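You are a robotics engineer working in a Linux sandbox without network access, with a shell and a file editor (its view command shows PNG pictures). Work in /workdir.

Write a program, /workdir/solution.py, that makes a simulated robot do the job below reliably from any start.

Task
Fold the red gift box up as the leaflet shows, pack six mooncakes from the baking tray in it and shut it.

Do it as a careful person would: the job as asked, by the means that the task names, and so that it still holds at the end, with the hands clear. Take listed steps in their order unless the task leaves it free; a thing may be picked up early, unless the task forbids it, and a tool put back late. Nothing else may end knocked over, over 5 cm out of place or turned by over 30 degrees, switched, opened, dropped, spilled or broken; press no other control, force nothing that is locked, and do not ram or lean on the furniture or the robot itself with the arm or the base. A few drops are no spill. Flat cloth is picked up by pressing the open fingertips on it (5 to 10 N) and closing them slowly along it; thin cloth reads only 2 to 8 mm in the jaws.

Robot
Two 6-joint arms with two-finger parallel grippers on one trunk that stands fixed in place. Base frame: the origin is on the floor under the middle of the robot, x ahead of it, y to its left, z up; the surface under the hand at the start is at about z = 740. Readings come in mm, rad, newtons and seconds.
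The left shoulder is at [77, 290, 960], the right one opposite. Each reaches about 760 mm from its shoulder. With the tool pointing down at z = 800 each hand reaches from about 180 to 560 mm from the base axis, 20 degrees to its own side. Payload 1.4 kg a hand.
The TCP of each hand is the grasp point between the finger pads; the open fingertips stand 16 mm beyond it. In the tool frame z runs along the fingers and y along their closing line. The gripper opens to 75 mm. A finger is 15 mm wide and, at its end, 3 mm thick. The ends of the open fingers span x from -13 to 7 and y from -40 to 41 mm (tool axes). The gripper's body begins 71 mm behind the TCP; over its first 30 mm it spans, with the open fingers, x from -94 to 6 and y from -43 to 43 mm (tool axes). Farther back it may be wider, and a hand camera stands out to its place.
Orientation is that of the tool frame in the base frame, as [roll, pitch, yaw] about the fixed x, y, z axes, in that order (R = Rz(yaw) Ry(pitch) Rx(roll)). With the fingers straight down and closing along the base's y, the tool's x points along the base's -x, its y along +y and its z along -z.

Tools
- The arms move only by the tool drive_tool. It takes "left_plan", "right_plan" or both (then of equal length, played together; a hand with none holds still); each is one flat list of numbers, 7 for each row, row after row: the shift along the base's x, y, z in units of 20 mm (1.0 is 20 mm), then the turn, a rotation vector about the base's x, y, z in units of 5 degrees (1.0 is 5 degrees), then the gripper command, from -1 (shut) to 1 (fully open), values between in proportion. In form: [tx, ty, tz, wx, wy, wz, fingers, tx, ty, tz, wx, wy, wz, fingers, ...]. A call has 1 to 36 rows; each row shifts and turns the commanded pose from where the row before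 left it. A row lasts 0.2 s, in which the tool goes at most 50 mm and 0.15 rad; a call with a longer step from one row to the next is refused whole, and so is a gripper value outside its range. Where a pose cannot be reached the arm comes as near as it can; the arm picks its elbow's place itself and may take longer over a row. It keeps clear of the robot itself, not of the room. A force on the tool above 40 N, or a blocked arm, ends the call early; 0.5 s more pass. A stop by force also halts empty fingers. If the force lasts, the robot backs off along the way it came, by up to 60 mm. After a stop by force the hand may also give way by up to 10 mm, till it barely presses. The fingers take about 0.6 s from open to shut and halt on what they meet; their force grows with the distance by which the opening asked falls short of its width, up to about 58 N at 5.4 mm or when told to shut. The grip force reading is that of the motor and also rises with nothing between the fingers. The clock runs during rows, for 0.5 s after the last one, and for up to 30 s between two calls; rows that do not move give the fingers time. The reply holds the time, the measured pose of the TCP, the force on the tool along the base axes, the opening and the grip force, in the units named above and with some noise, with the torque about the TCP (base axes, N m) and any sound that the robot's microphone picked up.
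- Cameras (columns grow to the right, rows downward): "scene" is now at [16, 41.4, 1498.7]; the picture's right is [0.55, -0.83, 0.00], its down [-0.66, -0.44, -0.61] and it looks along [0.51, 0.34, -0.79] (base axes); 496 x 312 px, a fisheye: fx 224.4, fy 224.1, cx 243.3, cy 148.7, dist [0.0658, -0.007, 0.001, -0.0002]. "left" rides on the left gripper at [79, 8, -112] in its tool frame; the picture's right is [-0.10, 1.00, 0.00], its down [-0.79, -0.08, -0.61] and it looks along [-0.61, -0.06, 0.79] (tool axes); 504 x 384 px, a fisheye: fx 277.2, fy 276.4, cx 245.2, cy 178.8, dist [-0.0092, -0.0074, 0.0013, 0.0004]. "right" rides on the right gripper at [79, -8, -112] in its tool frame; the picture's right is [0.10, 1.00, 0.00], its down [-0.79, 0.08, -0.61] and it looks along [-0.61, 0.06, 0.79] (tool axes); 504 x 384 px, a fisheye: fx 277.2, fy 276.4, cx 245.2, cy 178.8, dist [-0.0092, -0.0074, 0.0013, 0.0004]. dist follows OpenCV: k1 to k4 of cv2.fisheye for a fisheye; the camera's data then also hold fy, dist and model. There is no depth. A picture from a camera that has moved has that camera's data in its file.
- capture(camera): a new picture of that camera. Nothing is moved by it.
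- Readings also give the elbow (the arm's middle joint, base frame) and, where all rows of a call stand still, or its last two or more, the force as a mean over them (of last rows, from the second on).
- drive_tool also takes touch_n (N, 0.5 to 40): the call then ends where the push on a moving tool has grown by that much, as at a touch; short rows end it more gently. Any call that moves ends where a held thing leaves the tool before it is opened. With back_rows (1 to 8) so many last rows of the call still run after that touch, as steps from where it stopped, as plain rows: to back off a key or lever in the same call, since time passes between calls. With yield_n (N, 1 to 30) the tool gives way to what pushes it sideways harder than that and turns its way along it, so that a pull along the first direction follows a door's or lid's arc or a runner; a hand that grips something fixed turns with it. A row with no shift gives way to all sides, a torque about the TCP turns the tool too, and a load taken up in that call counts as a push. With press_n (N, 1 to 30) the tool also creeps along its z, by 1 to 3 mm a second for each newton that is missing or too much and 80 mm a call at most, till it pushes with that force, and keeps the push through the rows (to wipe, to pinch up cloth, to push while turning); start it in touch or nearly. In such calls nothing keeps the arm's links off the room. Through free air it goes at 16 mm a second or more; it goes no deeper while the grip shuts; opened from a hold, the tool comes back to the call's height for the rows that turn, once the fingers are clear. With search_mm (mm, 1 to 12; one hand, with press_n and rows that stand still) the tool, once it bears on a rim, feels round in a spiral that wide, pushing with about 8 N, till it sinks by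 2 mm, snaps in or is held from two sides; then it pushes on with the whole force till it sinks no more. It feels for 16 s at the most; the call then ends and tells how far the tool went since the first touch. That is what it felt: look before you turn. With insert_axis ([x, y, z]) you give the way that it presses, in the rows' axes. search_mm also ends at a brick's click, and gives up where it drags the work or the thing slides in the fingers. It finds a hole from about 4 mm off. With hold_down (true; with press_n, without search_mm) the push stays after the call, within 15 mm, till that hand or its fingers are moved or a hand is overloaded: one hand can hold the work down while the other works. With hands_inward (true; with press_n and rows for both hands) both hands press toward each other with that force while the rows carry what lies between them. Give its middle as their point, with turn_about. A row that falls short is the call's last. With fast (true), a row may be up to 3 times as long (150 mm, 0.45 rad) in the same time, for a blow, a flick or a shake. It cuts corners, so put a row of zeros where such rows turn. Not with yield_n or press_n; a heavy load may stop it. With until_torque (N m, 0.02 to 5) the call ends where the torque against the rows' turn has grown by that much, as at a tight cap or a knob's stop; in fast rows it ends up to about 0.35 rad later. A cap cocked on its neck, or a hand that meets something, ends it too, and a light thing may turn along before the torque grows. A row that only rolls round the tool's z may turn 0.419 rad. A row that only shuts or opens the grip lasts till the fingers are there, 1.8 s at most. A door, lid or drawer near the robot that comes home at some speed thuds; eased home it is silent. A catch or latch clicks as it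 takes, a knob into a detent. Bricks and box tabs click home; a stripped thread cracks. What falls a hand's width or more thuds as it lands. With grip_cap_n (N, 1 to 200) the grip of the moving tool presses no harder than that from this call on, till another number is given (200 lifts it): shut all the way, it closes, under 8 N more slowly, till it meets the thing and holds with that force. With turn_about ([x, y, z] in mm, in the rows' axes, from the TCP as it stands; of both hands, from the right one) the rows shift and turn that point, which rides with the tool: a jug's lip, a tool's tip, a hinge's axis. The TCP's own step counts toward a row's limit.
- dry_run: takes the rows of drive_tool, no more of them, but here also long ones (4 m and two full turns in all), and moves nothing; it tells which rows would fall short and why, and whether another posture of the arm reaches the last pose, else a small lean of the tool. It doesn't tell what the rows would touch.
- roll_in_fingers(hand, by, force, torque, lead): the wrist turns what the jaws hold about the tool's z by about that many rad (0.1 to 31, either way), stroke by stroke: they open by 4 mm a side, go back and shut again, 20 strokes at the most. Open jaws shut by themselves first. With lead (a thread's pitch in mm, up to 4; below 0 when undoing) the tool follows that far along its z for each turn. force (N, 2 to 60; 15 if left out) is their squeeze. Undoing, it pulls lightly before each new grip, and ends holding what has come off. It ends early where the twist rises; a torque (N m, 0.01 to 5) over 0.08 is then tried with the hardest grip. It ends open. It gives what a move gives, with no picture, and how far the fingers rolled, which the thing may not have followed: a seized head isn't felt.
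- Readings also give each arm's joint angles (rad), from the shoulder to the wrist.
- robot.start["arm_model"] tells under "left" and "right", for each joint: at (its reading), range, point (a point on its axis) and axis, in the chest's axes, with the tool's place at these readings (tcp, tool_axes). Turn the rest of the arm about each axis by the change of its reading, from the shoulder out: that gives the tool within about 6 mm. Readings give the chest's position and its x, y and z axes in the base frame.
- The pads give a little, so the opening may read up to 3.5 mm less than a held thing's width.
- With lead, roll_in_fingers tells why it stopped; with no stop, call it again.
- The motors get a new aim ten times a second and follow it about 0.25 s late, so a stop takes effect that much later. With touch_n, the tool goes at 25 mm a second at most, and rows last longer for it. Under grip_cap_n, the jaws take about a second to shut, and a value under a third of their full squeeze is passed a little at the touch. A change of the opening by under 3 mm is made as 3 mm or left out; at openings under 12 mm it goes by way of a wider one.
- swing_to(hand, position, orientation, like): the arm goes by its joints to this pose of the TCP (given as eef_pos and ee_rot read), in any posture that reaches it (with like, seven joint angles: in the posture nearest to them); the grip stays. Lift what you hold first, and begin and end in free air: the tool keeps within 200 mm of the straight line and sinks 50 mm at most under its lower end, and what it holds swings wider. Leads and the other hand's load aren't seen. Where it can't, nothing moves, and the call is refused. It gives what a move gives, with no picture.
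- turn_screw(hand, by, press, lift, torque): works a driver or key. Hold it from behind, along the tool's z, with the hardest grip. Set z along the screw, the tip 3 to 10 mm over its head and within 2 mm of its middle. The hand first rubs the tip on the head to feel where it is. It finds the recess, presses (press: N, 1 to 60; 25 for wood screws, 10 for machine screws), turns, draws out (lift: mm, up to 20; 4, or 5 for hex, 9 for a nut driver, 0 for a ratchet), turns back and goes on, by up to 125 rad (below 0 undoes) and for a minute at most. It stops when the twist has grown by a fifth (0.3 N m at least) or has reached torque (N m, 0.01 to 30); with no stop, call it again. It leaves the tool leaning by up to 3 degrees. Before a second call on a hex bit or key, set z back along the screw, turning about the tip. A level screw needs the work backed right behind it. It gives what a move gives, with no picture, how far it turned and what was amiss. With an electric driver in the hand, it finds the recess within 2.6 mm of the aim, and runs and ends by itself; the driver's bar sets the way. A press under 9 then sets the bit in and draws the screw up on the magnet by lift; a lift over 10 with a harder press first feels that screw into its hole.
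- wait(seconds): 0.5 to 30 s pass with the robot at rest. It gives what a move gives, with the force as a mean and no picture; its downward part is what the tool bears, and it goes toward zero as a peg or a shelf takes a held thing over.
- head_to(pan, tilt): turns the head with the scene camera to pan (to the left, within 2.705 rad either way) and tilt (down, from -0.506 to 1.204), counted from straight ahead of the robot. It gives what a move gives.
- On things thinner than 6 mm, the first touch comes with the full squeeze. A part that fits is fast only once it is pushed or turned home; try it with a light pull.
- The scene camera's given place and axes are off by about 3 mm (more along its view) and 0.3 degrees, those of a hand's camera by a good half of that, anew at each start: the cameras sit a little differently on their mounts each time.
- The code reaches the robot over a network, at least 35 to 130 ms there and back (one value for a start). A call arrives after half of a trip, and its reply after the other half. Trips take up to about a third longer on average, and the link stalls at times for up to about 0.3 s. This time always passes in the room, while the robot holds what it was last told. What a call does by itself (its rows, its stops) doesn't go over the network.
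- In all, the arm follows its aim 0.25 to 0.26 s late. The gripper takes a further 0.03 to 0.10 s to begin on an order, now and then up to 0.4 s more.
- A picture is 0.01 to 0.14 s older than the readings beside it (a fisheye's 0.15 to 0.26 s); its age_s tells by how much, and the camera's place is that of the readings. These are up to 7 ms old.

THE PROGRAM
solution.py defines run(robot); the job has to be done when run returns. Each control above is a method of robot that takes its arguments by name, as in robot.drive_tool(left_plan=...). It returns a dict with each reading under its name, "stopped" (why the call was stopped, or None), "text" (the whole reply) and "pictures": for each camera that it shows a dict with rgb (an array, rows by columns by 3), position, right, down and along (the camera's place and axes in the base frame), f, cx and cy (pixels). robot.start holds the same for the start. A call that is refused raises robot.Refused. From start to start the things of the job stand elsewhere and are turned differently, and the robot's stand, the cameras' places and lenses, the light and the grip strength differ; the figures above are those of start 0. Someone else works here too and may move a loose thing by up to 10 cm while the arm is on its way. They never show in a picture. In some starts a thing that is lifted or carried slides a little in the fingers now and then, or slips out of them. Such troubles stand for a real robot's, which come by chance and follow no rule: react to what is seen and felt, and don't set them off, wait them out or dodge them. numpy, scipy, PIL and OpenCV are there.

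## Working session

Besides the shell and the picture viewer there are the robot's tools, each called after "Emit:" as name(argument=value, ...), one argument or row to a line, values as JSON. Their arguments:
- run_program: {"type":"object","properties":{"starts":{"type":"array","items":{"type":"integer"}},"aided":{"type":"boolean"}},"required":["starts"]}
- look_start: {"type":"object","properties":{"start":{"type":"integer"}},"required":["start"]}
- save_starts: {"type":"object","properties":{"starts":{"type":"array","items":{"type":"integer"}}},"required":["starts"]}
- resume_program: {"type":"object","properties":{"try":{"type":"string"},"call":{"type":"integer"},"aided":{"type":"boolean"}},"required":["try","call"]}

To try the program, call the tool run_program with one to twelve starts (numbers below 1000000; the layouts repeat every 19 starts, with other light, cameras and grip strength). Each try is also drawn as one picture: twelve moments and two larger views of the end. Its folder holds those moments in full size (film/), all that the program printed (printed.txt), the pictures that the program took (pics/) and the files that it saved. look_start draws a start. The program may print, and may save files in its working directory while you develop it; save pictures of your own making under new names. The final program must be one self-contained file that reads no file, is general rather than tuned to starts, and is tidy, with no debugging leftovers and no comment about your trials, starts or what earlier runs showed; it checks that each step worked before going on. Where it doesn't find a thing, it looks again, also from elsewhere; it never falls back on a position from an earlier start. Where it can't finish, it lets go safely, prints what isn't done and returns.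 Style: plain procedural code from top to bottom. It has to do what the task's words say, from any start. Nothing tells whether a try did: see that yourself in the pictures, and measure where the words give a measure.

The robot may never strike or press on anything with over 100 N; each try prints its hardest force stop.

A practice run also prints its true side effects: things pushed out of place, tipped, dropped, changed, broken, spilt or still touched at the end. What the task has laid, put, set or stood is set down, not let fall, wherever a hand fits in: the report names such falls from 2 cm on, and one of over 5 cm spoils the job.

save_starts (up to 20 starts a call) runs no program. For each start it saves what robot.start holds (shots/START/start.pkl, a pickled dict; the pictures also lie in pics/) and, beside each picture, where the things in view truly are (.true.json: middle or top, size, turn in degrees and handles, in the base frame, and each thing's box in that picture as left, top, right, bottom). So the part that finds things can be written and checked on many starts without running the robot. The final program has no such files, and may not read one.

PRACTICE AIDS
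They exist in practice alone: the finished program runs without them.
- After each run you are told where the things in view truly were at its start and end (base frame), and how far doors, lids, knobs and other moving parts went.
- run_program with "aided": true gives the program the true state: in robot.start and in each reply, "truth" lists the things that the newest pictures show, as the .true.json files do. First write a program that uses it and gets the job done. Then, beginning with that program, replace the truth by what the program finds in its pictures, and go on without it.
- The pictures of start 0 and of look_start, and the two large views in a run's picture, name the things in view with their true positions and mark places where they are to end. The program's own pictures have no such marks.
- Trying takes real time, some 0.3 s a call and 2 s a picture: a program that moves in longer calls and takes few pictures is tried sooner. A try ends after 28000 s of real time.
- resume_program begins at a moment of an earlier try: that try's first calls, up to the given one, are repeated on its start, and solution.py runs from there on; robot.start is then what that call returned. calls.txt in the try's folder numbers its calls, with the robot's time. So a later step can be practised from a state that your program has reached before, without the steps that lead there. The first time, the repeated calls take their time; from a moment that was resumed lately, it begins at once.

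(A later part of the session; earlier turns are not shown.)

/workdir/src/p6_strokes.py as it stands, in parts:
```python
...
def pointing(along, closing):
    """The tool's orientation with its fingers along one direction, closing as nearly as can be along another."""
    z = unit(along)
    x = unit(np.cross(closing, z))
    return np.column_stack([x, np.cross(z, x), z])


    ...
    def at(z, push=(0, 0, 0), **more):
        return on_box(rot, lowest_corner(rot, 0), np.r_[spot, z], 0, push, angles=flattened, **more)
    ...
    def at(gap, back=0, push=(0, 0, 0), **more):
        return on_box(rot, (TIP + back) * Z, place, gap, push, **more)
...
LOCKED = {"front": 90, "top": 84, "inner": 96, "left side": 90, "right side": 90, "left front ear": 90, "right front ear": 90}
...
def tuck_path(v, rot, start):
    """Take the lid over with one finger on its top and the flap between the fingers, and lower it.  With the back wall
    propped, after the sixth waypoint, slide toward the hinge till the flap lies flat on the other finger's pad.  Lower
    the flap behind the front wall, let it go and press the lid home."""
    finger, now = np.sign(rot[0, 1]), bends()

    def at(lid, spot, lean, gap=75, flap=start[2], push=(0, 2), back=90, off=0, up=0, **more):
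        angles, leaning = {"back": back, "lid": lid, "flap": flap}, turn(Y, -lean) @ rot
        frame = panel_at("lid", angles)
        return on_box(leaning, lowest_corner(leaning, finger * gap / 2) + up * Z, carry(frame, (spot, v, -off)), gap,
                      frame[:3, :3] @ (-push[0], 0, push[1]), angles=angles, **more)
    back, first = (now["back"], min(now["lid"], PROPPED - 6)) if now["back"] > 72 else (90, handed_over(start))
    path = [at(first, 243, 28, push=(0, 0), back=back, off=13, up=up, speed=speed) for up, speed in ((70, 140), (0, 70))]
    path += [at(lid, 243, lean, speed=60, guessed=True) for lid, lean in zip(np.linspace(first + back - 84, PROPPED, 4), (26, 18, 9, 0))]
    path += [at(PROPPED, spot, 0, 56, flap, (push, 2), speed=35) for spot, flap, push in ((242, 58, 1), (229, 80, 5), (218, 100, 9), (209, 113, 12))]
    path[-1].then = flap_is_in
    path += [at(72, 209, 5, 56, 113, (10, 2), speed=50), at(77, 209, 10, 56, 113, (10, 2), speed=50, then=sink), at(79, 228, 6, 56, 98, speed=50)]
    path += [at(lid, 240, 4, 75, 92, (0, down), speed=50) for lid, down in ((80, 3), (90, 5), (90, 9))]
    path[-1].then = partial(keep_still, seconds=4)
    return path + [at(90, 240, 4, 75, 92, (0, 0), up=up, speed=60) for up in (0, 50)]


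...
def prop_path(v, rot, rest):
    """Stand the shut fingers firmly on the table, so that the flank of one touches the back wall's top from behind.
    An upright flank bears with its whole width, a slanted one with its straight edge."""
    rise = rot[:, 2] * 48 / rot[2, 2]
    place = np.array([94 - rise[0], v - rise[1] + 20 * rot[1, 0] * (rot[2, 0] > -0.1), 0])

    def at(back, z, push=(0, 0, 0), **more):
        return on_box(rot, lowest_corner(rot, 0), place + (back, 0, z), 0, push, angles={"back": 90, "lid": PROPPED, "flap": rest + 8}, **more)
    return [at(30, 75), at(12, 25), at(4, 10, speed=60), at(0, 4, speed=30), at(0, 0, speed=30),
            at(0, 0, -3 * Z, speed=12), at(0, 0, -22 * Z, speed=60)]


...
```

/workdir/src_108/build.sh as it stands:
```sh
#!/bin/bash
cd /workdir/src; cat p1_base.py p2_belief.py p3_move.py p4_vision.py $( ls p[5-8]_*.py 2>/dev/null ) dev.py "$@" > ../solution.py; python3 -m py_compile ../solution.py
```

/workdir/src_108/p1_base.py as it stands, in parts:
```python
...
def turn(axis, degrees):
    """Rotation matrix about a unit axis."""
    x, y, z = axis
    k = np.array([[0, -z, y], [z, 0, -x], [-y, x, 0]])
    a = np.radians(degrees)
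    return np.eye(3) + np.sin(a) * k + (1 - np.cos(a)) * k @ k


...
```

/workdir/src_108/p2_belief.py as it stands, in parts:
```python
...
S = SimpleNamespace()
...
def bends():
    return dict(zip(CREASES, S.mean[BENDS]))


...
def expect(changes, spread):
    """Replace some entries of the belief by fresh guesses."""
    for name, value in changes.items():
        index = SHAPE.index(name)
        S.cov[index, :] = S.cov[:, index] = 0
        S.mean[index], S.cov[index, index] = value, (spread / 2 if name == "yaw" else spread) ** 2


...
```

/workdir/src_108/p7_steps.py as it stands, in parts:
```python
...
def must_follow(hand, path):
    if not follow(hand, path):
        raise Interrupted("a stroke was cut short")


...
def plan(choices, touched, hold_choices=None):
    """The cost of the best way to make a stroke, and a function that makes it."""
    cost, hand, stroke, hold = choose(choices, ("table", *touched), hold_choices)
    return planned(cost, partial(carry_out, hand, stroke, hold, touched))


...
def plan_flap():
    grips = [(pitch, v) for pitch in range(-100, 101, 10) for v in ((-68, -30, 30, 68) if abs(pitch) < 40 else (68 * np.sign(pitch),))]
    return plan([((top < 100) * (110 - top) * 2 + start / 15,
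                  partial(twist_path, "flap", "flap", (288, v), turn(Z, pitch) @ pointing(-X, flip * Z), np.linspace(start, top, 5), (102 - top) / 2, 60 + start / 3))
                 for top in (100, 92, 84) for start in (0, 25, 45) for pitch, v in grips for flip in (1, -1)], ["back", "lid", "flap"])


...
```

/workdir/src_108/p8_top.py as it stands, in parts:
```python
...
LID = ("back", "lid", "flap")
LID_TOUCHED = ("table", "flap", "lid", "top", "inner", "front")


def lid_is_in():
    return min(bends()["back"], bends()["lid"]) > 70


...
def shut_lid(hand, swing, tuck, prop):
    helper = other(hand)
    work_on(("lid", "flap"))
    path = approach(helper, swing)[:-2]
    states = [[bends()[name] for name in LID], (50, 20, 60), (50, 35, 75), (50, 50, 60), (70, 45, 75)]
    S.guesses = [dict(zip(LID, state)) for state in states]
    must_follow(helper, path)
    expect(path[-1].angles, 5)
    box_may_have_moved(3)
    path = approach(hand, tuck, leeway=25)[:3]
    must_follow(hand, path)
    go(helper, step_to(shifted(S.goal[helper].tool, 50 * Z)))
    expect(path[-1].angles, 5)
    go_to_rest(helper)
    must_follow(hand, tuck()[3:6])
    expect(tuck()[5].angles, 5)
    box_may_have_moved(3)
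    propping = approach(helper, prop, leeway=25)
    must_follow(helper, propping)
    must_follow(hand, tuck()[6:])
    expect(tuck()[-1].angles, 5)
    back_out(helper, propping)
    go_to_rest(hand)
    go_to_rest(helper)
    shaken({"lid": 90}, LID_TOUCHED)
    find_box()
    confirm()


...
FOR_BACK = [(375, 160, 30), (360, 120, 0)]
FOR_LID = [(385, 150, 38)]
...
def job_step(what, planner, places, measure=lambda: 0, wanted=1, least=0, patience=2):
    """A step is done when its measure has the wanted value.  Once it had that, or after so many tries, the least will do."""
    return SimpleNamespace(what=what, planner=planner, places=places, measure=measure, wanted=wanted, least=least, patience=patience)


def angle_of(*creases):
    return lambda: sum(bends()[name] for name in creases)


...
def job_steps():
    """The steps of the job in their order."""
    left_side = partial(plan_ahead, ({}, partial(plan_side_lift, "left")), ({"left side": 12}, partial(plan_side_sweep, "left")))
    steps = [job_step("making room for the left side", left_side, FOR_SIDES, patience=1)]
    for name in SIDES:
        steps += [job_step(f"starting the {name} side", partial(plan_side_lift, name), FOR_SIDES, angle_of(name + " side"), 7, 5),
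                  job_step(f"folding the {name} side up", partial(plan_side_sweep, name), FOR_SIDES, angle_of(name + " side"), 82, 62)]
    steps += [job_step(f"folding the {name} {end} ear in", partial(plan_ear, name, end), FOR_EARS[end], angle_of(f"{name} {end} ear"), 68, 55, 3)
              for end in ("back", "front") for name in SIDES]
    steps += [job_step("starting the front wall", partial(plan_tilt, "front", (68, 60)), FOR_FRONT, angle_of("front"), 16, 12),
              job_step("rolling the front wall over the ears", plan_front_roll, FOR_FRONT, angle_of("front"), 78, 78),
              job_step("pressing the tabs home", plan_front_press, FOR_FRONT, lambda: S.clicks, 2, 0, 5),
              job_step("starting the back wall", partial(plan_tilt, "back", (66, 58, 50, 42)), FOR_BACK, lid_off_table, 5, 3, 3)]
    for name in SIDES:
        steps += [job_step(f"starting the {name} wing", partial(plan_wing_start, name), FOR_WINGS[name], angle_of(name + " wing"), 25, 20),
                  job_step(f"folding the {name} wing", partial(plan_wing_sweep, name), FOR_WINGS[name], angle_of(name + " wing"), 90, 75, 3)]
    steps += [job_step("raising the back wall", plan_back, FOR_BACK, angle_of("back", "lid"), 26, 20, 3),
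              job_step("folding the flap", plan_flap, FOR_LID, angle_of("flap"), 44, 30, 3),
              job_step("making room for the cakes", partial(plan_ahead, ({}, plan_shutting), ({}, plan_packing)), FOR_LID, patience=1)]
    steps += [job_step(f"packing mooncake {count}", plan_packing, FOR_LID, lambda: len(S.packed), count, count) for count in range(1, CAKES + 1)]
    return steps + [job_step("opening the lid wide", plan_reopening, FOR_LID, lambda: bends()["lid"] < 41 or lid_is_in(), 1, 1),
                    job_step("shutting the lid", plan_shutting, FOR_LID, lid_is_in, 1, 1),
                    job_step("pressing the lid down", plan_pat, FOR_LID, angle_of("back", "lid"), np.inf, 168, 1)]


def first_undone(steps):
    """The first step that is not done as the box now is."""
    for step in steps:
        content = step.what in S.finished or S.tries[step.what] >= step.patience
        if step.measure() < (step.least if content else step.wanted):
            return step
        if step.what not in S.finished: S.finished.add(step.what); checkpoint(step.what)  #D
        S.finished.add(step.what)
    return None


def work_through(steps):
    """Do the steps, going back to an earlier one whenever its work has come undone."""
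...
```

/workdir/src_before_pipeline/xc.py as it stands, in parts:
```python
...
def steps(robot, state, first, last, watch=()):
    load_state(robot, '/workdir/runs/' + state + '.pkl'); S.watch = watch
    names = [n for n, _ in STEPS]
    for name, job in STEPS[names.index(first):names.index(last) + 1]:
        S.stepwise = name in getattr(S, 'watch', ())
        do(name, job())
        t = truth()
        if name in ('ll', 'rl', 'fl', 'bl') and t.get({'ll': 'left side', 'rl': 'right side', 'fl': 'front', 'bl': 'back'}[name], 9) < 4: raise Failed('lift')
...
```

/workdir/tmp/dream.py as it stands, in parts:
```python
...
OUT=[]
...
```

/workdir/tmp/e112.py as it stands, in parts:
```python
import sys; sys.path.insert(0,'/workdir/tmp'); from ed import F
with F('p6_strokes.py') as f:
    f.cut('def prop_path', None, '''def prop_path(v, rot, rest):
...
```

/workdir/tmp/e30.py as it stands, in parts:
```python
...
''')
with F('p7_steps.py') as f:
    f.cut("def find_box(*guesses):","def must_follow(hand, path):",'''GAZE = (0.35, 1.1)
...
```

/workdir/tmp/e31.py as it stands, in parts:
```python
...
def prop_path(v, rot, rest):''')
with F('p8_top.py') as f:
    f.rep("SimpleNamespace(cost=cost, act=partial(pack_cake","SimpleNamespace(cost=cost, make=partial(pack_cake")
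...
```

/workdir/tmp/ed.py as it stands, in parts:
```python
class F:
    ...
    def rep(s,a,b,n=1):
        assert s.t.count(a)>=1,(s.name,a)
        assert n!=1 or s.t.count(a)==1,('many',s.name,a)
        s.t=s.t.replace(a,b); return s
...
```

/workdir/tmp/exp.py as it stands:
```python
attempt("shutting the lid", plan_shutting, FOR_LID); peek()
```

```bash
cd /workdir/src; cat p2_belief.py | sed -n 1,144p; grep -n "^def " p3_move.py p4_vision.py; sed -n '/^def recognise/,/^def look/p' p4_vision.py
```

```text
# ---------------------------------------------------------------- what the program knows

# One Gaussian belief holds the box's pose, its creases, the seat of the head's camera and what
# each arm's readings hide.  Every picture refines it.
BOX, BENDS, HEAD = slice(0, 6), slice(6, 20), slice(20, 26)
ARMS = {"left": slice(26, 68), "right": slice(68, 110)}
SHAPE = ["x", "y", "z", "roll", "pitch", "yaw", *CREASES]
S = SimpleNamespace()
FLEX = 0.09


def begin(robot):
    S.robot, S.now = robot, robot.start
    S.arm = {h: arm_from(h, robot.start["arm_model"][h], np.array(robot.start["chest position"])) for h in HANDS}
    S.aim = {h: read_pose(h) for h in HANDS}
    S.gap = {h: S.now[h + "_finger_gap"] for h in HANDS}
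    S.sense = {h: np.zeros(6) for h in HANDS}
    S.goal = {h: None for h in HANDS}
    S.blocks, S.things, S.cakes, S.packed, S.clicks, S.setbacks, S.refusals = {}, {}, {}, [], 0, 0, 0
    S.unseen, S.finished, S.tries, S.guesses, S.gaze = {}, set(), Counter(), [], None
    S.holding, S.worked, S.table = set(), set(), np.empty((0, 2))
    S.mean = np.r_[350, 150, TABLE, np.zeros(23), ARM_USUAL, ARM_USUAL]
    S.cov = np.diag(np.r_[100, 100, 0.05, 0.01, 0.01, 45, [0.3] * 14, 2.5, 2.5, 4, 0.3, 0.3, 0.3, ARM_SPREAD, ARM_SPREAD] ** 2)


def read_pose(hand):
    return pose(Rotation.from_euler("xyz", S.now[hand + "_ee_rot"]).as_matrix(), S.now[hand + "_eef_pos"])


def read_joints(hand):
    return joints_for(S.arm[hand], read_pose(hand))


def tool_pose(hand):
    """The true pose of the tool.  Under load the links flex by a share of what the joints give."""
    arm, q = S.arm[hand], read_joints(hand)
    strain = joints_for(arm, S.aim[hand]) - q
    strain -= np.clip(strain, -1, 1)
    flexed = nudged(read_pose(hand), difference(chain(arm, q - FLEX * strain)[0], chain(arm, q)[0]))
    return true_tool(arm, q, flexed, S.sense[hand], S.mean[ARMS[hand]])


def box_pose(values=None):
    x, y, z, roll, pitch, yaw = S.mean[BOX] if values is None else values
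    return pose(turn(Z, yaw) @ from_rotvec([roll, pitch, 0]), (x, y, z))


def bends():
    return dict(zip(CREASES, S.mean[BENDS]))


def box_place():
    """The box's x, y and yaw."""
    return S.mean[[0, 1, 5]]


def expect(changes, spread):
    """Replace some entries of the belief by fresh guesses."""
    for name, value in changes.items():
        index = SHAPE.index(name)
        S.cov[index, :] = S.cov[:, index] = 0
        S.mean[index], S.cov[index, index] = value, (spread / 2 if name == "yaw" else spread) ** 2


def shape_with(changes):
    """The box's pose and creases as believed, but for these changes."""
    return np.array([changes.get(name, value) for name, value in zip(SHAPE, S.mean)])


DOUBLE_WALL = {"top": 90, "inner": 89, "left front ear": 90, "right front ear": 90}


def locked(name):
    """Whether a crease is held fast inside the double wall."""
    return S.clicks >= 2 and name in DOUBLE_WALL


def doubt(name, by):
    """Grow less sure of one entry of the belief, up to a limit."""
    index = SHAPE.index(name)
    if locked(name):
        expect({name: DOUBLE_WALL[name]}, 1)
    else:
        S.cov[index, index] += np.clip(64 - S.cov[index, index], 0, by ** 2)


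def box_may_have_moved(by):
    for name, spread in (("x", by), ("y", by), ("yaw", by / 2.5)):
        doubt(name, spread)


def ask(control, **options):
    """Call one of the robot's controls, and listen for the clicks of the box's tabs."""
    try:
        reply = getattr(S.robot, control)(**options)
    except S.robot.Refused as refusal:
        raise Interrupted(f"the robot refuses: {refusal}")
    S.clicks += str(reply.get("heard")).count("click")
    S.calls += 1; S.last = reply if 'truth' in reply else S.last  #D
    if reply.get("heard"): log('HEARD', S.calls, reply["heard"])  #D
    return reply


def act(control, **options):
    """Make the robot move or wait, and note its readings.  The remainder of an arm's error fades as the arm moves."""
    before = {h: read_joints(h) for h in HANDS}
    S.now = ask(control, **options)
    for h in HANDS:
        moved = read_joints(h) - before[h]
        S.sense[h] = np.clip(S.sense[h] + moved / 0.3, -1, 1)
        keep = np.exp(-np.linalg.norm(moved) / 40)
        rest = np.arange(110)[ARMS[h]][REST]
        S.mean[rest] *= keep
        S.cov[rest, :] *= keep
        S.cov[:, rest] *= keep
        S.cov[rest, rest] += (1 - keep ** 2) * ARM_SPREAD[REST] ** 2


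def learn(error, spread):
    """Update the belief by one measurement: error() tells how far the belief is off it."""
    mean, now = S.mean, error()
    slope = np.zeros(len(mean))
    for i, step in enumerate(0.05 * np.eye(len(mean))):
        S.mean = mean + step
        slope[i] = (error() - now) / 0.05
    gain = S.cov @ slope / (slope @ S.cov @ slope + spread ** 2)
    S.mean, S.cov = mean - gain * now, S.cov - np.outer(gain, slope @ S.cov)


def fingertips(hand):
    """The true corners of both fingers' ends."""
    half = S.now[hand + "_finger_gap"] / 2
    return carry(tool_pose(hand), [(x, s * y, TIP) for x in (-6, 6) for s in (1, -1) for y in (half, half + 2)])


def tip_in_box(hand):
    """Where the middle between the fingers' ends is, in the box frame."""
    return carry(inverse(box_pose()) @ tool_pose(hand), TIP * Z)


def rests_on(hand, level):
    """Learn from a hand whose lowest fingertip bears on something this high above the table."""
    learn(lambda: fingertips(hand)[:, 2].min() - TABLE - level, 0.8)
p3_move.py:8:def step_to(tool, gap=None, push=(0, 0, 0), speed=110, angles=None, then=None, cost=0, guessed=False, held=0):
p3_move.py:16:def joints_to_reach(hand, tool):
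p3_move.py:26:def aim_for(hand, q, sense, push):
p3_move.py:34:def within_range(arm, q):
p3_move.py:38:def rows_through(hand, waypoints, counts):
p3_move.py:52:def play(rows, **options):
p3_move.py:80:def send(rows, **options):
p3_move.py:96:def move(paths, **options):
p3_move.py:115:def allowed(hand, path):
p3_move.py:125:def go(hand, *waypoints, **options):
p3_move.py:129:def tip_error(hand, point):
p3_move.py:133:def got_there(hand):
p3_move.py:139:def recall_aim(hand):
p3_move.py:146:def settle(hand):
p4_vision.py:4:def project(view, points):
p4_vision.py:13:def camera_pose(view, mean):
p4_vision.py:22:def fill_hull(mask, view, corners):
p4_vision.py:31:def robot_mask(view):
p4_vision.py:49:def take_picture(name):
p4_vision.py:64:def with_colours(view):
p4_vision.py:77:def edge_samples():
p4_vision.py:95:def placed_panels(box, angles):
p4_vision.py:100:def box_silhouette(view, panels):
p4_vision.py:112:def at_pixels(image, pixels, order=0, outside=0):
p4_vision.py:116:def on_panels(places, local):
p4_vision.py:121:def in_sight(view, panels, points):
p4_vision.py:130:def bordered(panels, points):
p4_vision.py:137:def edge_points(view, panels, card=None):
p4_vision.py:162:def find_lines(view, pixels, normals, reach):
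p4_vision.py:174:def find_edges(view, pixels, normals, reach):
p4_vision.py:191:def fit_box(view):
p4_vision.py:229:def accept(fit):
p4_vision.py:235:def finger_rims(gap):
p4_vision.py:247:def fit_fingers(view):
p4_vision.py:269:def search_box(view):
p4_vision.py:289:def misfit(view, shape):
p4_vision.py:301:def suppose(view, belief, changes):
p4_vision.py:313:def sightings(fit, panels):
p4_vision.py:318:def rim_points(panels):
p4_vision.py:322:def other_angles(view, fit):
p4_vision.py:333:def to_be_seen(changes):
p4_vision.py:342:def recognise(view):
p4_vision.py:374:def look(name):
p4_vision.py:385:def cake_scores(view, orange, feet):
p4_vision.py:396:def find_cakes(view):
p4_vision.py:414:def leaflet_place(across, up):
p4_vision.py:426:def find_leaflet(views):
p4_vision.py:447:def note_leaflet(foot):
p4_vision.py:452:def note_tray(cakes):
p4_vision.py:459:def note_cakes(cakes):
def recognise(view):
    """Find the box in a picture and learn from it, though it may have been moved, have sprung open or be in another of
    the guessed states.  Returns the share of its edges that was found."""
    S.view, view.subject, prior = view, S.mean[:3], SimpleNamespace(mean=S.mean, cov=S.cov)
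    guesses = S.guesses + FRONT_SPRUNG * int(S.clicks < 2 and ("inner" in S.worked or bends()["top"] > 20))
    best, changes = suppose(view, prior, {}), {}
    for _ in range(5):
        if not best.fit or best.agreement > 0.985:
            break
        S.mean, view.pose = best.mean, camera_pose(view, best.mean)
        options = [guess for guess in guesses if guess and not guess.keys() & changes.keys()]
        options += [search_box(view)] if view.name == "scene" and best.agreement < 0.8 and "x" not in changes else []
        options += other_angles(view, best.fit) if best.agreement > 0.45 else []
        trials = [(suppose(view, prior, {**changes, **option}), option) for option in options]
        trial, option = min(trials, key=lambda pair: pair[0].misfit, default=(best, {}))
        if option: log('   alt', round(best.misfit), round(best.agreement, 2), '->', round(trial.misfit), round(trial.agreement, 2), {k: round(v) for k, v in option.items()})  #D
        if trial.misfit > best.misfit - 150:
            break
        best, changes = trial, {**changes, **option}
    S.mean, S.cov = prior.mean, prior.cov
    if best.agreement > 0.65:
        S.mean, S.cov = best.mean, best.cov
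        to_be_seen(changes)
        for name in S.unseen:
            found = sightings(best.fit, with_children(name))
            S.unseen[name] -= (2 * found.sum() - len(found)) / (4 if view.name == "scene" else 1)
        S.unseen = {name: min(count, 8) for name, count in S.unseen.items() if count > 0}
    view.pose = camera_pose(view, S.mean)
    trace("seen", best.fit, view)  #D
    return best.agreement if best.fit else 0.8


def look(name):
```

```bash
cd /workdir; ls runs | tail -5; cat tmp/sw2.py | head -30; python3 tmp/sw2.py 110_start56 641 700 | cut -c1-150
```

```text
106_start62
107_start56
108_start62
109_start62
110_start56
import sys,re
# sw2.py DIR from to: compact lid log
d,a,b=sys.argv[1],int(sys.argv[2]),int(sys.argv[3]); out=[]; n=0; box=None
for l in open(f'runs/{d}/log.txt'):
    m=re.match(r'#(\d+)',l)
    if m: n=int(m[1])
    if not (a<=n<=b or n==0 and a==0): continue
    m=re.match(r'#(\d+) t=\d+ (\w) tip \[(.*?)\] e \[(.*?)\] (\[.*?\])',l)
    g=lambda k:(re.search(r'\b'+k+r'=(-?\d+)',l.split('|')[-1]) or [0,'-'])[1]
    bx=re.search(r'box=\[(.*?)\]',l)
    mv=''
    if bx:
        x=[int(v) for v in bx[1].split()]
        if box and (abs(x[0]-box[0])+abs(x[1]-box[1])+abs(x[3]-box[3])>2): mv=f' BOX({x[0]-box[0]},{x[1]-box[1]},{x[3]-box[3]})'
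        box=x if mv or not box else box
    if m and m[5]!='[]':
        tip=[round(float(x)) for x in m[3].split()]; e=[round(float(x)) for x in m[4].split()]
        out.append(f"{m[1]}{m[2]}({tip[0]},{tip[2]})e({e[0]},{e[1]},{e[2]}) {g('back')}/{g('lid')}/{g('flap')}{mv}")
    elif ' look ' in l: out.append('look'+(re.search(r'err \[.*?\]',l) or ['   '])[0][3:]+' '.join(re.findall(r'(?:back|lid|flap)=\d+/\d+',l))+mv)
    elif l.startswith(('TROUBLE','=====','FINISHED','FAILED','NOTE','Trace','  File')) or 'Error' in l: out.append('\n'+l.strip())
    elif mv: out.append(mv)
print('; '.join(out))
look [1.9 4.4 0.9]; 645l(271,189)e(1,2,-1) 30/0/51; 646l(271,155)e(1,0,0) 30/0/51; 647l(270,117)e(0,1,-2) 30/0/51; 648l(255,112)e(-1,2,-8) 30/0/51; 64
FINISHED
```

```bash
cd /workdir; python3 tmp/sw2.py 109_start62 628 700 | cut -c1-150; cat src/dev.py | sed -n 1,96p; cat tmp/rs.py
```

```text
look [ 2.7 -2.4 -0.7]; 632l(275,202)e(2,1,1) 34/0/39; 633l(274,168)e(2,1,3) 34/0/39; 634l(274,133)e(1,-1,2) 34/0/39; 635l(259,124)e(0,1,-6) 33/0/39; 6
FINISHED

# ---------------------------------------------------------------- development only
import pickle, os, time, traceback
np.set_printoptions(precision=1, suppress=True, linewidth=220)
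LOG = open('log.txt', 'w')
TRUE_NAMES = {'front wall': 'front', 'wall top': 'top', 'inner wall': 'inner', 'back wall': 'back', 'lid': 'lid', 'left lid wing': 'left wing', 'right lid wing': 'right wing'}
def log(*a):
    print(*a, file=LOG, flush=True)
def truth(reply=None):
    out = {}
    for t in (reply or S.last).get('truth', []):
        n = t['name']
        if n == 'red gift box': out['box'] = (*t['centre'], t['yaw'] + 90, t['tilt'])
        elif n.startswith('red gift box ') and 'now' in t:
            n = n[13:]; n = TRUE_NAMES.get(n, n)
            out[n if n in CREASES else 'flap'] = t['now']
    return out
def short(n): return ''.join(w[0] for w in n.split()) if ' ' in n else n
def tstr(t=None):
    t = t or truth()
    return ' '.join(f"{short(k)}={np.round(v).astype(int)}" for k, v in t.items() if k == 'box' or abs(v - (S.seen.get(k, 0))) >= 1.5 or (S.goal['left'] and k in S.goal['left'].angles) or (S.goal['right'] and k in S.goal['right'].angles))
S.calls = 0; S.seen = {}; S.stepwise = 0; S.marks = 0; S.last = {}
def notes(a): return [l[:120] for l in a['text'].split('\n') if not l.startswith(('stops so far', 'time', 'left_', 'right_', 'chest', 'head pan', 'left joints', 'right joints')) and l.strip()]
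def trace(kind, a, b):
    if kind == 'drive':
        B = inverse(box_pose())
        for h in b:
            tip = carry(B @ tool_pose(h), TIP * Z); g = S.goal[h]
            e = tip - carry(B @ g.tool, TIP * Z) if g else 0
            log(f"#{S.calls} t={a['time']:.0f} {h[0]} tip", tip, 'e', e, [round(v) for k, v in g.angles.items() if k in CREASES] if g else '', 'F', B[:3, :3] @ a[h + '_contact_force'], 'gap', a[h + '_finger_gap'], a[h + '_grip_force'], a['stopped'] or '', '|', tstr(), notes(a) or '')
    elif kind == 'picture':
        b.call = S.calls; b.truth = truth(a); b.cakes = [t['centre'] for t in a.get('truth', []) if t['name'] == 'mooncake']
        pickle.dump(({k: v for k, v in vars(b).items() if k not in ('smooth', 'red', 'warm', 'rgb', 'hidden')}, np.packbits(b.hidden), S.mean, S.cov.astype(np.float32), cv2.imencode('.png', b.rgb)[1]), open(f'w{S.calls:03d}_{b.name}.pkl', 'wb'))
    elif kind == 'seen':
        fit, view = a, b; t = view.truth
        im = cv2.resize(view.rgb[:, :, ::-1], None, fx=2, fy=2, interpolation=cv2.INTER_CUBIC)
        cs, _ = cv2.findContours(view.hidden.astype(np.uint8), cv2.RETR_LIST, cv2.CHAIN_APPROX_NONE)
        cv2.drawContours(im, [c * 2 for c in cs], -1, (200, 100, 0), 1)
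        if fit is not None:
            for p, ok in zip(fit.pixels, fit.agree): cv2.circle(im, tuple(np.round(2 * p + .5).astype(int)), 1, (0, 255, 0) if ok else (255, 0, 255), -1)
            off = ' '.join(f'{short(k)}={v:.0f}/{t[k]:.0f}' for k, v in bends().items() if k in t and abs(v - t[k]) > 4)
            log(f"#{view.call} look {view.name} n={len(fit.agree)} ok={fit.agree.mean():.2f} chi={fit.surprise:.0f} mis={misfit(view, S.mean):.0f} box", box_place(), 'err', box_place() - np.array(t['box'])[[0, 1, 3]] if 'box' in t else '', 'OFF ' + off if off else '', '|', tstr(t).partition(']')[2] if t else '')
            if view.name == 'scene': S.seen.update(t)
        cv2.putText(im, f'#{view.call}', (5, 25), 0, .8, (0, 255, 255), 2)
        cv2.imwrite(f'v{view.call:03d}_{view.name}.jpg', im)
def checkpoint(what):
    S.marks += 1
    pickle.dump({k: v for k, v in vars(S).items() if k not in ('robot', 'view', 'blocks', 'goal')}, open(f'state_{S.calls}.pkl', 'wb'))
    log('DONE', what, 'call', S.calls, 't', round(S.now['time']), '|', ' '.join(f'{short(k)}={v:.0f}' for k, v in S.seen.items() if k != 'box' and abs(v) > 2))
def load_state(robot, path):
    S.unseen, S.finished, S.tries, S.guesses, S.holding, S.worked = {}, set(), Counter(), [], set(), set(CREASES); S.refusals = 0; vars(S).update(pickle.load(open(path, 'rb'))); S.robot = robot; S.blocks = {}; S.goal = {h: None for h in HANDS}
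def show(best):
    c,h,st,ho=best
    if h is None: return 'NONE'
    d=lambda r: f"z{np.round(r[:,2],1)}x{np.round(r[:,0],1)}"
    rot=box_pose()[:3,:3].T@st()[2].tool[:3,:3]
    rim=[tuple(map(int,a)) for a in st.args if isinstance(a,tuple) and len(a)==2 and not isinstance(a[0],str)]
    return f"{c:4.0f} {st.func.__name__[:-5]} {h[0]} {rim[0] if rim else ''} {d(rot)}" + (f" hold {ho.args[:1+(ho.func is clamp_path)]} {d(ho.args[1+(ho.func is clamp_path)])}" if ho else '')
_carry_out = carry_out
def carry_out(hand, stroke, hold, touched):
    log('PLAN', show((0, hand, stroke, hold))); _carry_out(hand, stroke, hold, touched)
def peek(cam='scene'):
    ask('capture', camera=cam); log('peek', tstr())
def adopt(robot, path):
    begin(robot); S.gaze = GAZE
    if os.path.exists(path):
        vars(S).update(pickle.load(open(path, 'rb'))); ask('capture', camera='scene'); find_box(); return
    ask('capture', camera='scene'); t = truth()
    log(t); expect({**LOCKED, 'left back ear': 87, 'right back ear': 87, 'left wing': 101, 'right wing': 101, 'back': 30, 'lid': 0, 'flap': 50}, 2); expect(dict(x=t['box'][0], y=t['box'][1], yaw=t['box'][3]), 4)
    S.packed, S.clicks = list(SLOTS), 2
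    find_box(); views = [S.view]; look('left'); foot = find_leaflet(views + [S.view])
    if foot is not None: note_leaflet(foot)
    if not S.packed: find_box(); find_loose_cakes()
    S.table = np.array([[[150, -200]], [[150, 500]], [[600, 500]], [[600, -200]]], np.float32)
    for hand in HANDS:
        first = inspect(hand, box_pose()[:3, 3], 130); inspect(hand, box_pose()[:3, 3], 110, first); go_to_rest(hand)
    find_box()
    pickle.dump({k: vars(S)[k] for k in ('mean', 'cov', 'things', 'table', 'packed', 'clicks', 'cakes')}, open(path, 'wb'))
def run(robot):
    global STOP_AT
    try:
        import json
        if robot.start['time'] > 0:
            path, STOP_AT, stepwise, done = min(json.load(open('/workdir/tmp/resume.json')).items(), key=lambda e: abs(float(e[0]) - robot.start['time']))[1]
            if 'state_' in path: load_state(robot, path)
            else: adopt(robot, path)
            S.stepwise = stepwise
            for step in job_steps()[:done]: S.finished.add(step.what)
            S.tries = Counter(); [doubt(n, 0) for n in CREASES]
        else:
            begin(robot); survey()
        if robot.start['time'] > 0 and os.path.exists('/workdir/tmp/exp.py'): exec(open('/workdir/tmp/exp.py').read(), globals())
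        else: work_through(job_steps())
        log('FINISHED')
    except Exception: log(traceback.format_exc()[-700:]); log('FAILED'); clear_hands()
STOP_AT = None
# rs.py DIR CALL STOP stepwise [done]
import sys,json,os
d,c,stop,sw=sys.argv[1:5]; p='/workdir/tmp/resume.json'
j=json.load(open(p)) if os.path.exists(p) else {}
t=open(f'/workdir/runs/{d}/calls.txt').read().split('\n')[int(c)-1].split(); assert t[0]==c,t
j={k:v for k,v in j.items() if abs(float(k)-float(t[1]))>0.5}
j[t[1]]=[f'/workdir/runs/{d}/state_{c}.pkl',None if stop=='-' else stop,int(sw),int(sys.argv[5]) if len(sys.argv)>5 else 0]
assert os.path.exists(j[t[1]][0]); json.dump(j,open(p,'w')); print(t[1],j[t[1]])
```

```bash
cd /workdir; python3 tmp/sw2.py 110_start56 641 700; echo; python3 tmp/sw2.py 109_start62 650 700
```

```text
look [1.9 4.4 0.9]; 645l(271,189)e(1,2,-1) 30/0/51; 646l(271,155)e(1,0,0) 30/0/51; 647l(270,117)e(0,1,-2) 30/0/51; 648l(255,112)e(-1,2,-8) 30/0/51; 649l(224,154)e(0,1,-3) 42/1/51; 650l(183,183)e(0,2,-4) 54/3/51; 651l(136,202)e(-1,3,-4) 66/5/51; 652l(90,209)e(1,3,-3) 76/7/53; 653l(44,207)e(2,3,-2) 88/8/53; 654l(5,194)e(2,3,-2) -/21/53; 655l(-30,172)e(2,3,-2) -/37/53; look [2.9 3.5 1.1]; 659r(-21,137)e(-4,2,0) -/37/53; 660r(-43,118)e(-6,1,-5) -/46/51;  BOX(-1,-2,0); 663r(-57,108)e(-2,1,-1) -/56/51; 664r(-65,104)e(-3,2,0) -/62/51; 665r(-71,100)e(-4,2,1) -/67/51; look [2.  3.1 0.7]; 669l(113,74)e(1,1,-1) 90/67/51; 670l(94,24)e(0,2,-1) 90/67/51; 671l(87,9)e(1,3,-1) 90/67/51; 672l(83,3)e(1,2,-1) 90/67/51; 673l(83,1)e(1,2,1) 90/67/51; 674l(83,1)e(1,2,1) 90/67/51; 675l(84,2)e(2,3,2) 90/67/51; 676r(-62,97)e(-4,1,-3) 90/70/51; 677r(-42,90)e(4,0,-4) 90/70/67; 678r(-30,84)e(5,-1,-6) 90/71/101; 679r(-28,83)e(-1,0,-3) 90/71/110; 680r(-31,73)e(-1,0,-5) 90/76/110; 681r(-32,63)e(0,0,-5) 90/81/110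; 682r(-49,69)e(3,0,-1) 90/80/96; 683r(-75,66)e(-1,1,-6) 88/85/92 BOX(-3,-2,0); 684r(-76,46)e(-1,0,-6) 89/94/86; 685r(-76,46)e(-1,0,-6) 89/94/86; 687r(-78,48)e(-3,3,-4) 88/94/86; 688r(-83,98)e(-4,6,0) 88/94/86; look [6.4 1.  0.6]; 
FINISHED

650r(-57,111)e(-3,-5,-2) -/55/39; 651r(-65,106)e(-3,-4,-1) -/61/39; 652r(-68,104)e(-1,0,3) -/65/39; look [ 4.4 -3.2 -0.2]; 656l(116,77)e(3,0,-1) 90/65/39; 657l(95,28)e(0,0,1) 90/65/39; 658l(88,14)e(1,0,1) 90/65/39; 659l(84,7)e(1,0,0) 90/65/39; 660l(84,4)e(1,1,1) 90/65/39; 661l(84,4)e(1,1,1) 90/65/39; 662l(84,7)e(1,1,4) 90/65/39; 663r(-60,99)e(-2,-3,-2) 90/68/39; 664r(-34,89)e(12,-10,-7) 90/77/40; 665r(-37,75)e(-1,-12,-17) 90/82/40; 666r(-39,63)e(-12,-13,-25) 90/86/40; 667r(-40,64)e(-9,-13,-15) 90/86/32; 668r(-39,66)e(-7,-8,-4) 90/87/29; 669r(-58,62)e(-6,-6,-10) 90/85/32; 670r(-82,62)e(-8,-6,-12) 90/86/32; 671r(-82,58)e(-6,-6,4) 90/88/14; 672r(-81,58)e(-5,-6,5) 90/88/12; 674r(-76,59)e(-1,-2,6) 90/87/25; 675r(-78,92)e(0,0,0) 90/72/25; look [ 2.1 -2.4  0.1]flap=59/25; 
FINISHED
```

```bash
cd /workdir/src; cp -r . ../src_110; python3 - <<'E'
import sys; sys.path.insert(0,'/workdir/tmp')
from ed import F
with F('p6_strokes.py') as f:
    f.rep("flap, (push, 2), speed=35)","flap, (push, 1), speed=35)")
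    f.rep("at(72, 209, 5, 56, 113, (10, 2), speed=50), at(77, 209, 10, 56, 113, (10, 2), speed=50, then=sink)","at(72, 209, 5, 56, 113, (10, 0.5), speed=50), at(77, 209, 10, 56, 113, (10, 0.5), speed=50, then=sink)")
    f.rep("np.array([94 - rise[0]","np.array([93 - rise[0]")
with F('p7_steps.py') as f:
    f.rep("""    return plan([((top < 100) * (110 - top) * 2 + start / 15,
                  partial(twist_path, "flap", "flap", (288, v), turn(Z, pitch) @ pointing(-X, flip * Z), np.linspace(start, top, 5), (102 - top) / 2, 60 + start / 3))
                 for top in (100, 92, 84) for start in (0, 25, 45) for pitch, v in grips for flip in (1, -1)], ["back", "lid", "flap"])""",
"""    return plan([(cost + abs(start - bends()["flap"]) / 15,
                  partial(twist_path, "flap", "flap", (288, v), turn(Z, pitch) @ pointing(-X, flip * Z), np.linspace(start, top, 5), hold, 70))
                 for cost, top, hold in ((0, 110, 1), (14, 102, 4), (45, 94, 12)) for start in (0, 25, 45) for pitch, v in grips for flip in (1, -1)],
                ["back", "lid", "flap"])""")
with F('p8_top.py') as f:
    f.rep("""    must_follow(hand, tuck()[6:])
""","""    redo(FOLDING_FLAP)
    must_follow(hand, tuck()[6:])
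""")
    f.rep('''LID_TOUCHED = ("table", "flap", "lid", "top", "inner", "front")
''','''LID_TOUCHED = ("table", "flap", "lid", "top", "inner", "front")
FOLDING_FLAP = "folding the flap"
''')
    f.rep("""(50, 20, 60), (50, 35, 75), (50, 50, 60), (70, 45, 75)]""","""(50, 20, 55), (50, 35, 55), (50, 50, 40), (70, 45, 55)]""")
    f.rep("""    steps += [job_step("raising the back wall", plan_back, FOR_BACK, angle_of("back", "lid"), 26, 20, 3),
              job_step("folding the flap", plan_flap, FOR_LID, angle_of("flap"), 44, 30, 3),
""","""    steps += [job_step("raising the back wall", plan_back, FOR_BACK, lambda: np.inf if S.packed else angle_of("back", "lid")(), 26, 20, 3),
              job_step("opening the lid wide", plan_reopening, FOR_LID, lambda: lid_is_in() or bends()["lid"] < 41, 1, 1),
              job_step(FOLDING_FLAP, plan_flap, FOR_LID, lambda: np.inf if lid_is_in() else bends()["flap"], np.inf, 30, 1),
""")
    f.rep("""    return steps + [job_step("opening the lid wide", plan_reopening, FOR_LID, lambda: bends()["lid"] < 41 or lid_is_in(), 1, 1),
                    job_step("shutting the lid", plan_shutting, FOR_LID, lid_is_in, 1, 1),
""","""    return steps + [job_step("shutting the lid", plan_shutting, FOR_LID, lid_is_in, 1, 1),
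""")
    f.rep('''def first_undone(steps):''','''def redo(what):
    """Count a step as not yet tried."""
    S.finished.discard(what)
    S.tries[what] = 0


def first_undone(steps):''')
E
./build.sh; cd ..; mv tmp/exp.py tmp/exp_shut.py; python3 tmp/rs.py 106_start62 628 - 1; cat tmp/dream.py | head -70
```

```text
1392.7 ['/workdir/runs/106_start62/state_628.pkl', None, 1, 0]
exec(open('/workdir/tmp/lay.py').read())
import time
OUT=[]
VERB=os.environ.get('V')
def log(*a):
    if a[0]=='=====': OUT.append('\n  '+''.join(w[0] for w in a[1].split() if w not in('the','a')) if VERB else ' '+''.join(w[0] for w in a[1].split() if w not in('the','a')))
    elif a[0]=='MOVE': OUT.append(f'[>{tuple(map(int,a[2]))}]')
    elif a[0]=='TROUBLE': OUT.append('!!'); raise Failed('x')
    elif VERB and a[0]=='   place': OUT.append(f' {tuple(map(int,a[1]))}:{a[2]}+{a[3]}')
def carry_out(hand,stroke,hold,touched):
    ch=dict(stroke()[-1].angles); kind=stroke.func.__name__
    if hold: [ch.pop(k,0) for k in hold()[-1].angles]
    if kind=='tilt_path' and 'back' in ch: ch['back']=8
    if kind=='twist_path' and 'back' in ch: ch['back']=33
    if kind=='press_path': S.clicks+=1
    if kind in('drag_path','shove_path','shift_path'): OUT.append(kind[:3]+hand[0]+(str(tuple(int(v) for v in ch.values()))+f'c{cramped(ch):.0f}'))
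    S.mean=S.mean.copy(); expect(ch,1)
def pack_cake(hand,stroke,name,slot):
    OUT.append(f'{hand[0]}{np.degrees(np.arccos(-stroke()[0].tool[2,2])):.0f}'); S.packed += [slot] * (slot != WAYSIDE); note_cakes({**{each: foot for each, foot in S.cakes.items() if each != name}, **({name: carry(box_pose(), (*slot, CARD))} if slot == WAYSIDE else {})})
def shut_lid(*a): expect({'back':88,'lid':80},1)
def find_box(*a): pass
def find_loose_cakes(*a): pass
def checkpoint(*a): pass
_mr=make_room_for
def make_room_for(p,pl):
    s=_mr(p,pl); OUT.append(f':{s.cost:.0f}'); return s
S.view=None
for i in map(int,sys.argv[1:]):
    S.packed=[]; S.setbacks=0; S.refusals=0; S.clicks=0; S.finished=set(); S.tries=Counter(); layout(i); S.table=np.empty((0,2)); note_table(*under_things()); os.environ.get('AT') and setbox(*eval(os.environ['AT'])); globals().update(STOP_AT=os.environ.get('STOP')); OUT.clear(); t=time.time()
    try: work_through(job_steps())
    except Failed: pass
    print(i,tuple(map(int,LAY[i][0])),''.join(OUT),f'{time.time()-t:.0f}s',flush=True)
```

```bash
cd /workdir; python3 - <<'E'
s=open('tmp/dream.py').read()
s=s.replace("    try: work_through(job_steps())","""    steps=job_steps(); k=[x.what for x in steps].index(FOLDING_FLAP); S.clicks=2
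    expect({**LOCKED,'left back ear':87,'right back ear':87,'left wing':101,'right wing':101,'back':32,'lid':0,'flap':0},1)
    for x in steps[:k]: S.finished.add(x.what)
    try: work_through(steps)""")
s=s.replace("    if kind=='press_path'","    if kind=='twist_path' and 'flap' in ch: OUT.append(f'top{stroke.args[4][-1]:.0f}{hand[0]}')\n    if kind=='press_path'")
open('tmp/dream2.py','w').write(s)
E
cat tmp/lay.py | head -20; (AT="375,160,30" STOP="packing mooncake 1" OMP_NUM_THREADS=1 nohup python3 tmp/dream2.py 0 1 2 3 4 5 6 7 8 9 10 11 12 13 14 15 16 17 18 > tmp/d2.txt 2>&1 &)
```

```text
exec(open('/workdir/tmp/off.py').read())
LEAF={0:(650,540,-95),1:(302,765,-37),2:(722,519,-75),3:(738,530,-73),4:(682,552,-89),5:(758,437,-91),6:(718,546,-95),7:(239,637,-49),8:(226,639,-45),9:(246,591,-46),10:(313,652,-61),11:(857,424,-71),12:(363,770,-25),13:(282,681,-57),14:(759,443,-81),15:(366,664,-29),16:(303,655,-51),17:(419,703,-40),18:(730,468,-85)}
LAY={}
for i in range(19):
    tr=[t for c in ('scene','left','right') for t in json.load(open(f'/workdir/shots/{i}/pics/000_{c}.true.json'))['things']]
    b=[t for t in tr if t['name']=='red gift box'][0]
    cakes=[np.array([*c,743.5]) for c in {tuple(t['centre'][:2]) for t in tr if t['name']=='mooncake'}]
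    LAY[i]=((*b['centre'][:2],b['yaw']+90),cakes)
def layout(i):
    S.things={}; S.cakes={}; note_cakes({f"cake {k}": f for k, f in enumerate(LAY[i][1])}); note_tray(LAY[i][1]); note_leaflet(pose(turn(Z,LEAF[i][2]),(*LEAF[i][:2],740))); setbox(*LAY[i][0])
st1=dict(side=86); st2=dict(side=87,ear=90); st3=dict(side=90,ear=90,front=90,top=82,inner=98)
def cost(job):
    c,touched,h=job; return round(min(choose(c,('table',*touched),h)[0],999))
DIAG=[1,7,8,9,10,12,13,15,16,17]
```

Emit:
resume_program(
  try="106_start62",
  call=628,
  aided=true,
)

```text
start 62: the program ran to its end; ended at 1976 s after 336 calls; force stops 0; side effects: none; picture: runs/111_start62/film.png
truly, at the start (base frame, mm): red gift box middle [460.0, 163.0, 741.0], turned -63.0 degrees; mooncake middle [364.0, -188.0, 756.0], turned 105.0 degrees; red gift box inside top [461.0, 164.0, 743.0], turned -63.0 degrees; mooncake middle [366.0, -109.0, 756.0], turned 88.0 degrees; mooncake middle [526.0, -113.0, 756.0], turned 156.0 degrees; mooncake middle [446.0, -111.0, 756.0], turned 122.0 degrees; mooncake middle [444.0, -191.0, 756.0], turned 139.0 degrees; mooncake middle [524.0, -193.0, 756.0], turned 173.0 degrees; red gift box inner wall middle [320.0, 93.0, 741.0], turned to -0.0 degrees (shut 90.0, open 0.0); red gift box wall top middle [344.0, 106.0, 741.0], turned to -0.0 degrees (shut 90.0, open 0.0); red gift box front wall middle [369.0, 118.0, 741.0], turned to -0.0 degrees (shut 90.0, open 0.0); red gift box right front ear middle [425.0, 5.0, 741.0], turned to -0.0 degrees (shut 90.0, open 0.0); baking tray middle [445.0, -151.0, 746.0], turned -92.0 degrees; red gift box left front ear middle [312.0, 230.0, 741.0], turned to -0.0 degrees (shut 90.0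, open 0.0); red gift box right side middle [516.0, 51.0, 741.0], turned to 0.0 degrees (shut 90.0, open 0.0); red gift box left side middle [403.0, 276.0, 741.0], turned to 0.0 degrees (shut 90.0, open 0.0)
truly, at the end (base frame, mm): red gift box middle [375.0, 148.0, 741.0], turned -54.0 degrees; mooncake middle [320.0, 174.0, 755.0], turned -126.0 degrees; red gift box inside top [377.0, 149.0, 743.0], turned -54.0 degrees; mooncake middle [366.0, 210.0, 755.0], turned 171.0 degrees; mooncake middle [387.0, 90.0, 755.0], turned 76.0 degrees; mooncake middle [402.0, 169.0, 755.0], turned 136.0 degrees; mooncake middle [437.0, 124.0, 755.0], turned 162.0 degrees; mooncake middle [355.0, 133.0, 755.0], turned -12.0 degrees; red gift box left lid wing middle [435.0, 308.0, 829.0], turned to 100.3 degrees (shut 90.0, open 0.0); red gift box left side middle [316.0, 230.0, 766.0], turned to 91.0 degrees (shut 90.0, open 0.0); red gift box lid flap middle [521.0, 255.0, 899.0], turned to 54.1 degrees (shut 90.0, open 0.0); red gift box left back ear middle [392.0, 251.0, 766.0], turned to 87.6 degrees (shut 90.0, open 0.0); red gift box lid middle [502.0, 241.0, 818.0], turned to 46.8 degrees (shut 90.0, open 0.0); baking tray middle [445.0, -151.0, 746.0], turned -91.0 degrees; red gift box back wall middle [456.0, 207.0, 748.0], turned to 15.6 degrees (shut 90.0, open 0.0); red gift box wall top middle [316.0, 105.0, 791.0], turned to 81.4 degrees (shut 90.0, open 0.0)
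truly, parts that move: red gift box inner wall turns from 90 (shut) to 0 (open) degrees: -0 at the start, -0 to 97.7 on the way, 97.6 at the end; red gift box wall top turns from 90 (shut) to 0 (open) degrees: -0 at the start, -0 to 81.4 on the way, 81.4 at the end; red gift box front wall turns from 90 (shut) to 0 (open) degrees: -0 at the start, -0 to 89.5 on the way, 89.5 at the end; red gift box right front ear turns from 90 (shut) to 0 (open) degrees: -0 at the start, -0 to 89.6 on the way, 89.6 at the end; red gift box left front ear turns from 90 (shut) to 0 (open) degrees: -0 at the start, -0 to 89.6 on the way, 89.6 at the end; red gift box right side turns from 90 (shut) to 0 (open) degrees: 0 at the start, 0 to 89.1 on the way, 89 at the end; red gift box left side turns from 90 (shut) to 0 (open) degrees: 0 at the start, 0 to 91.2 on the way, 91 at the end; red gift box left lid wing turns from 90 (shut) to 0 (open) degrees: 100.4 at the start, 100.2 to 103 on the way, 100.3 at the end
Broken off while shutting the lid: the box has moved.
Broken off while shutting the lid: a panel has moved.
Broken off while shutting the lid: a panel has moved.
Broken off while shutting the lid: a panel has moved.
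Broken off while shutting the lid: a panel has moved.
Broken off while shutting the lid: a panel has moved.
```

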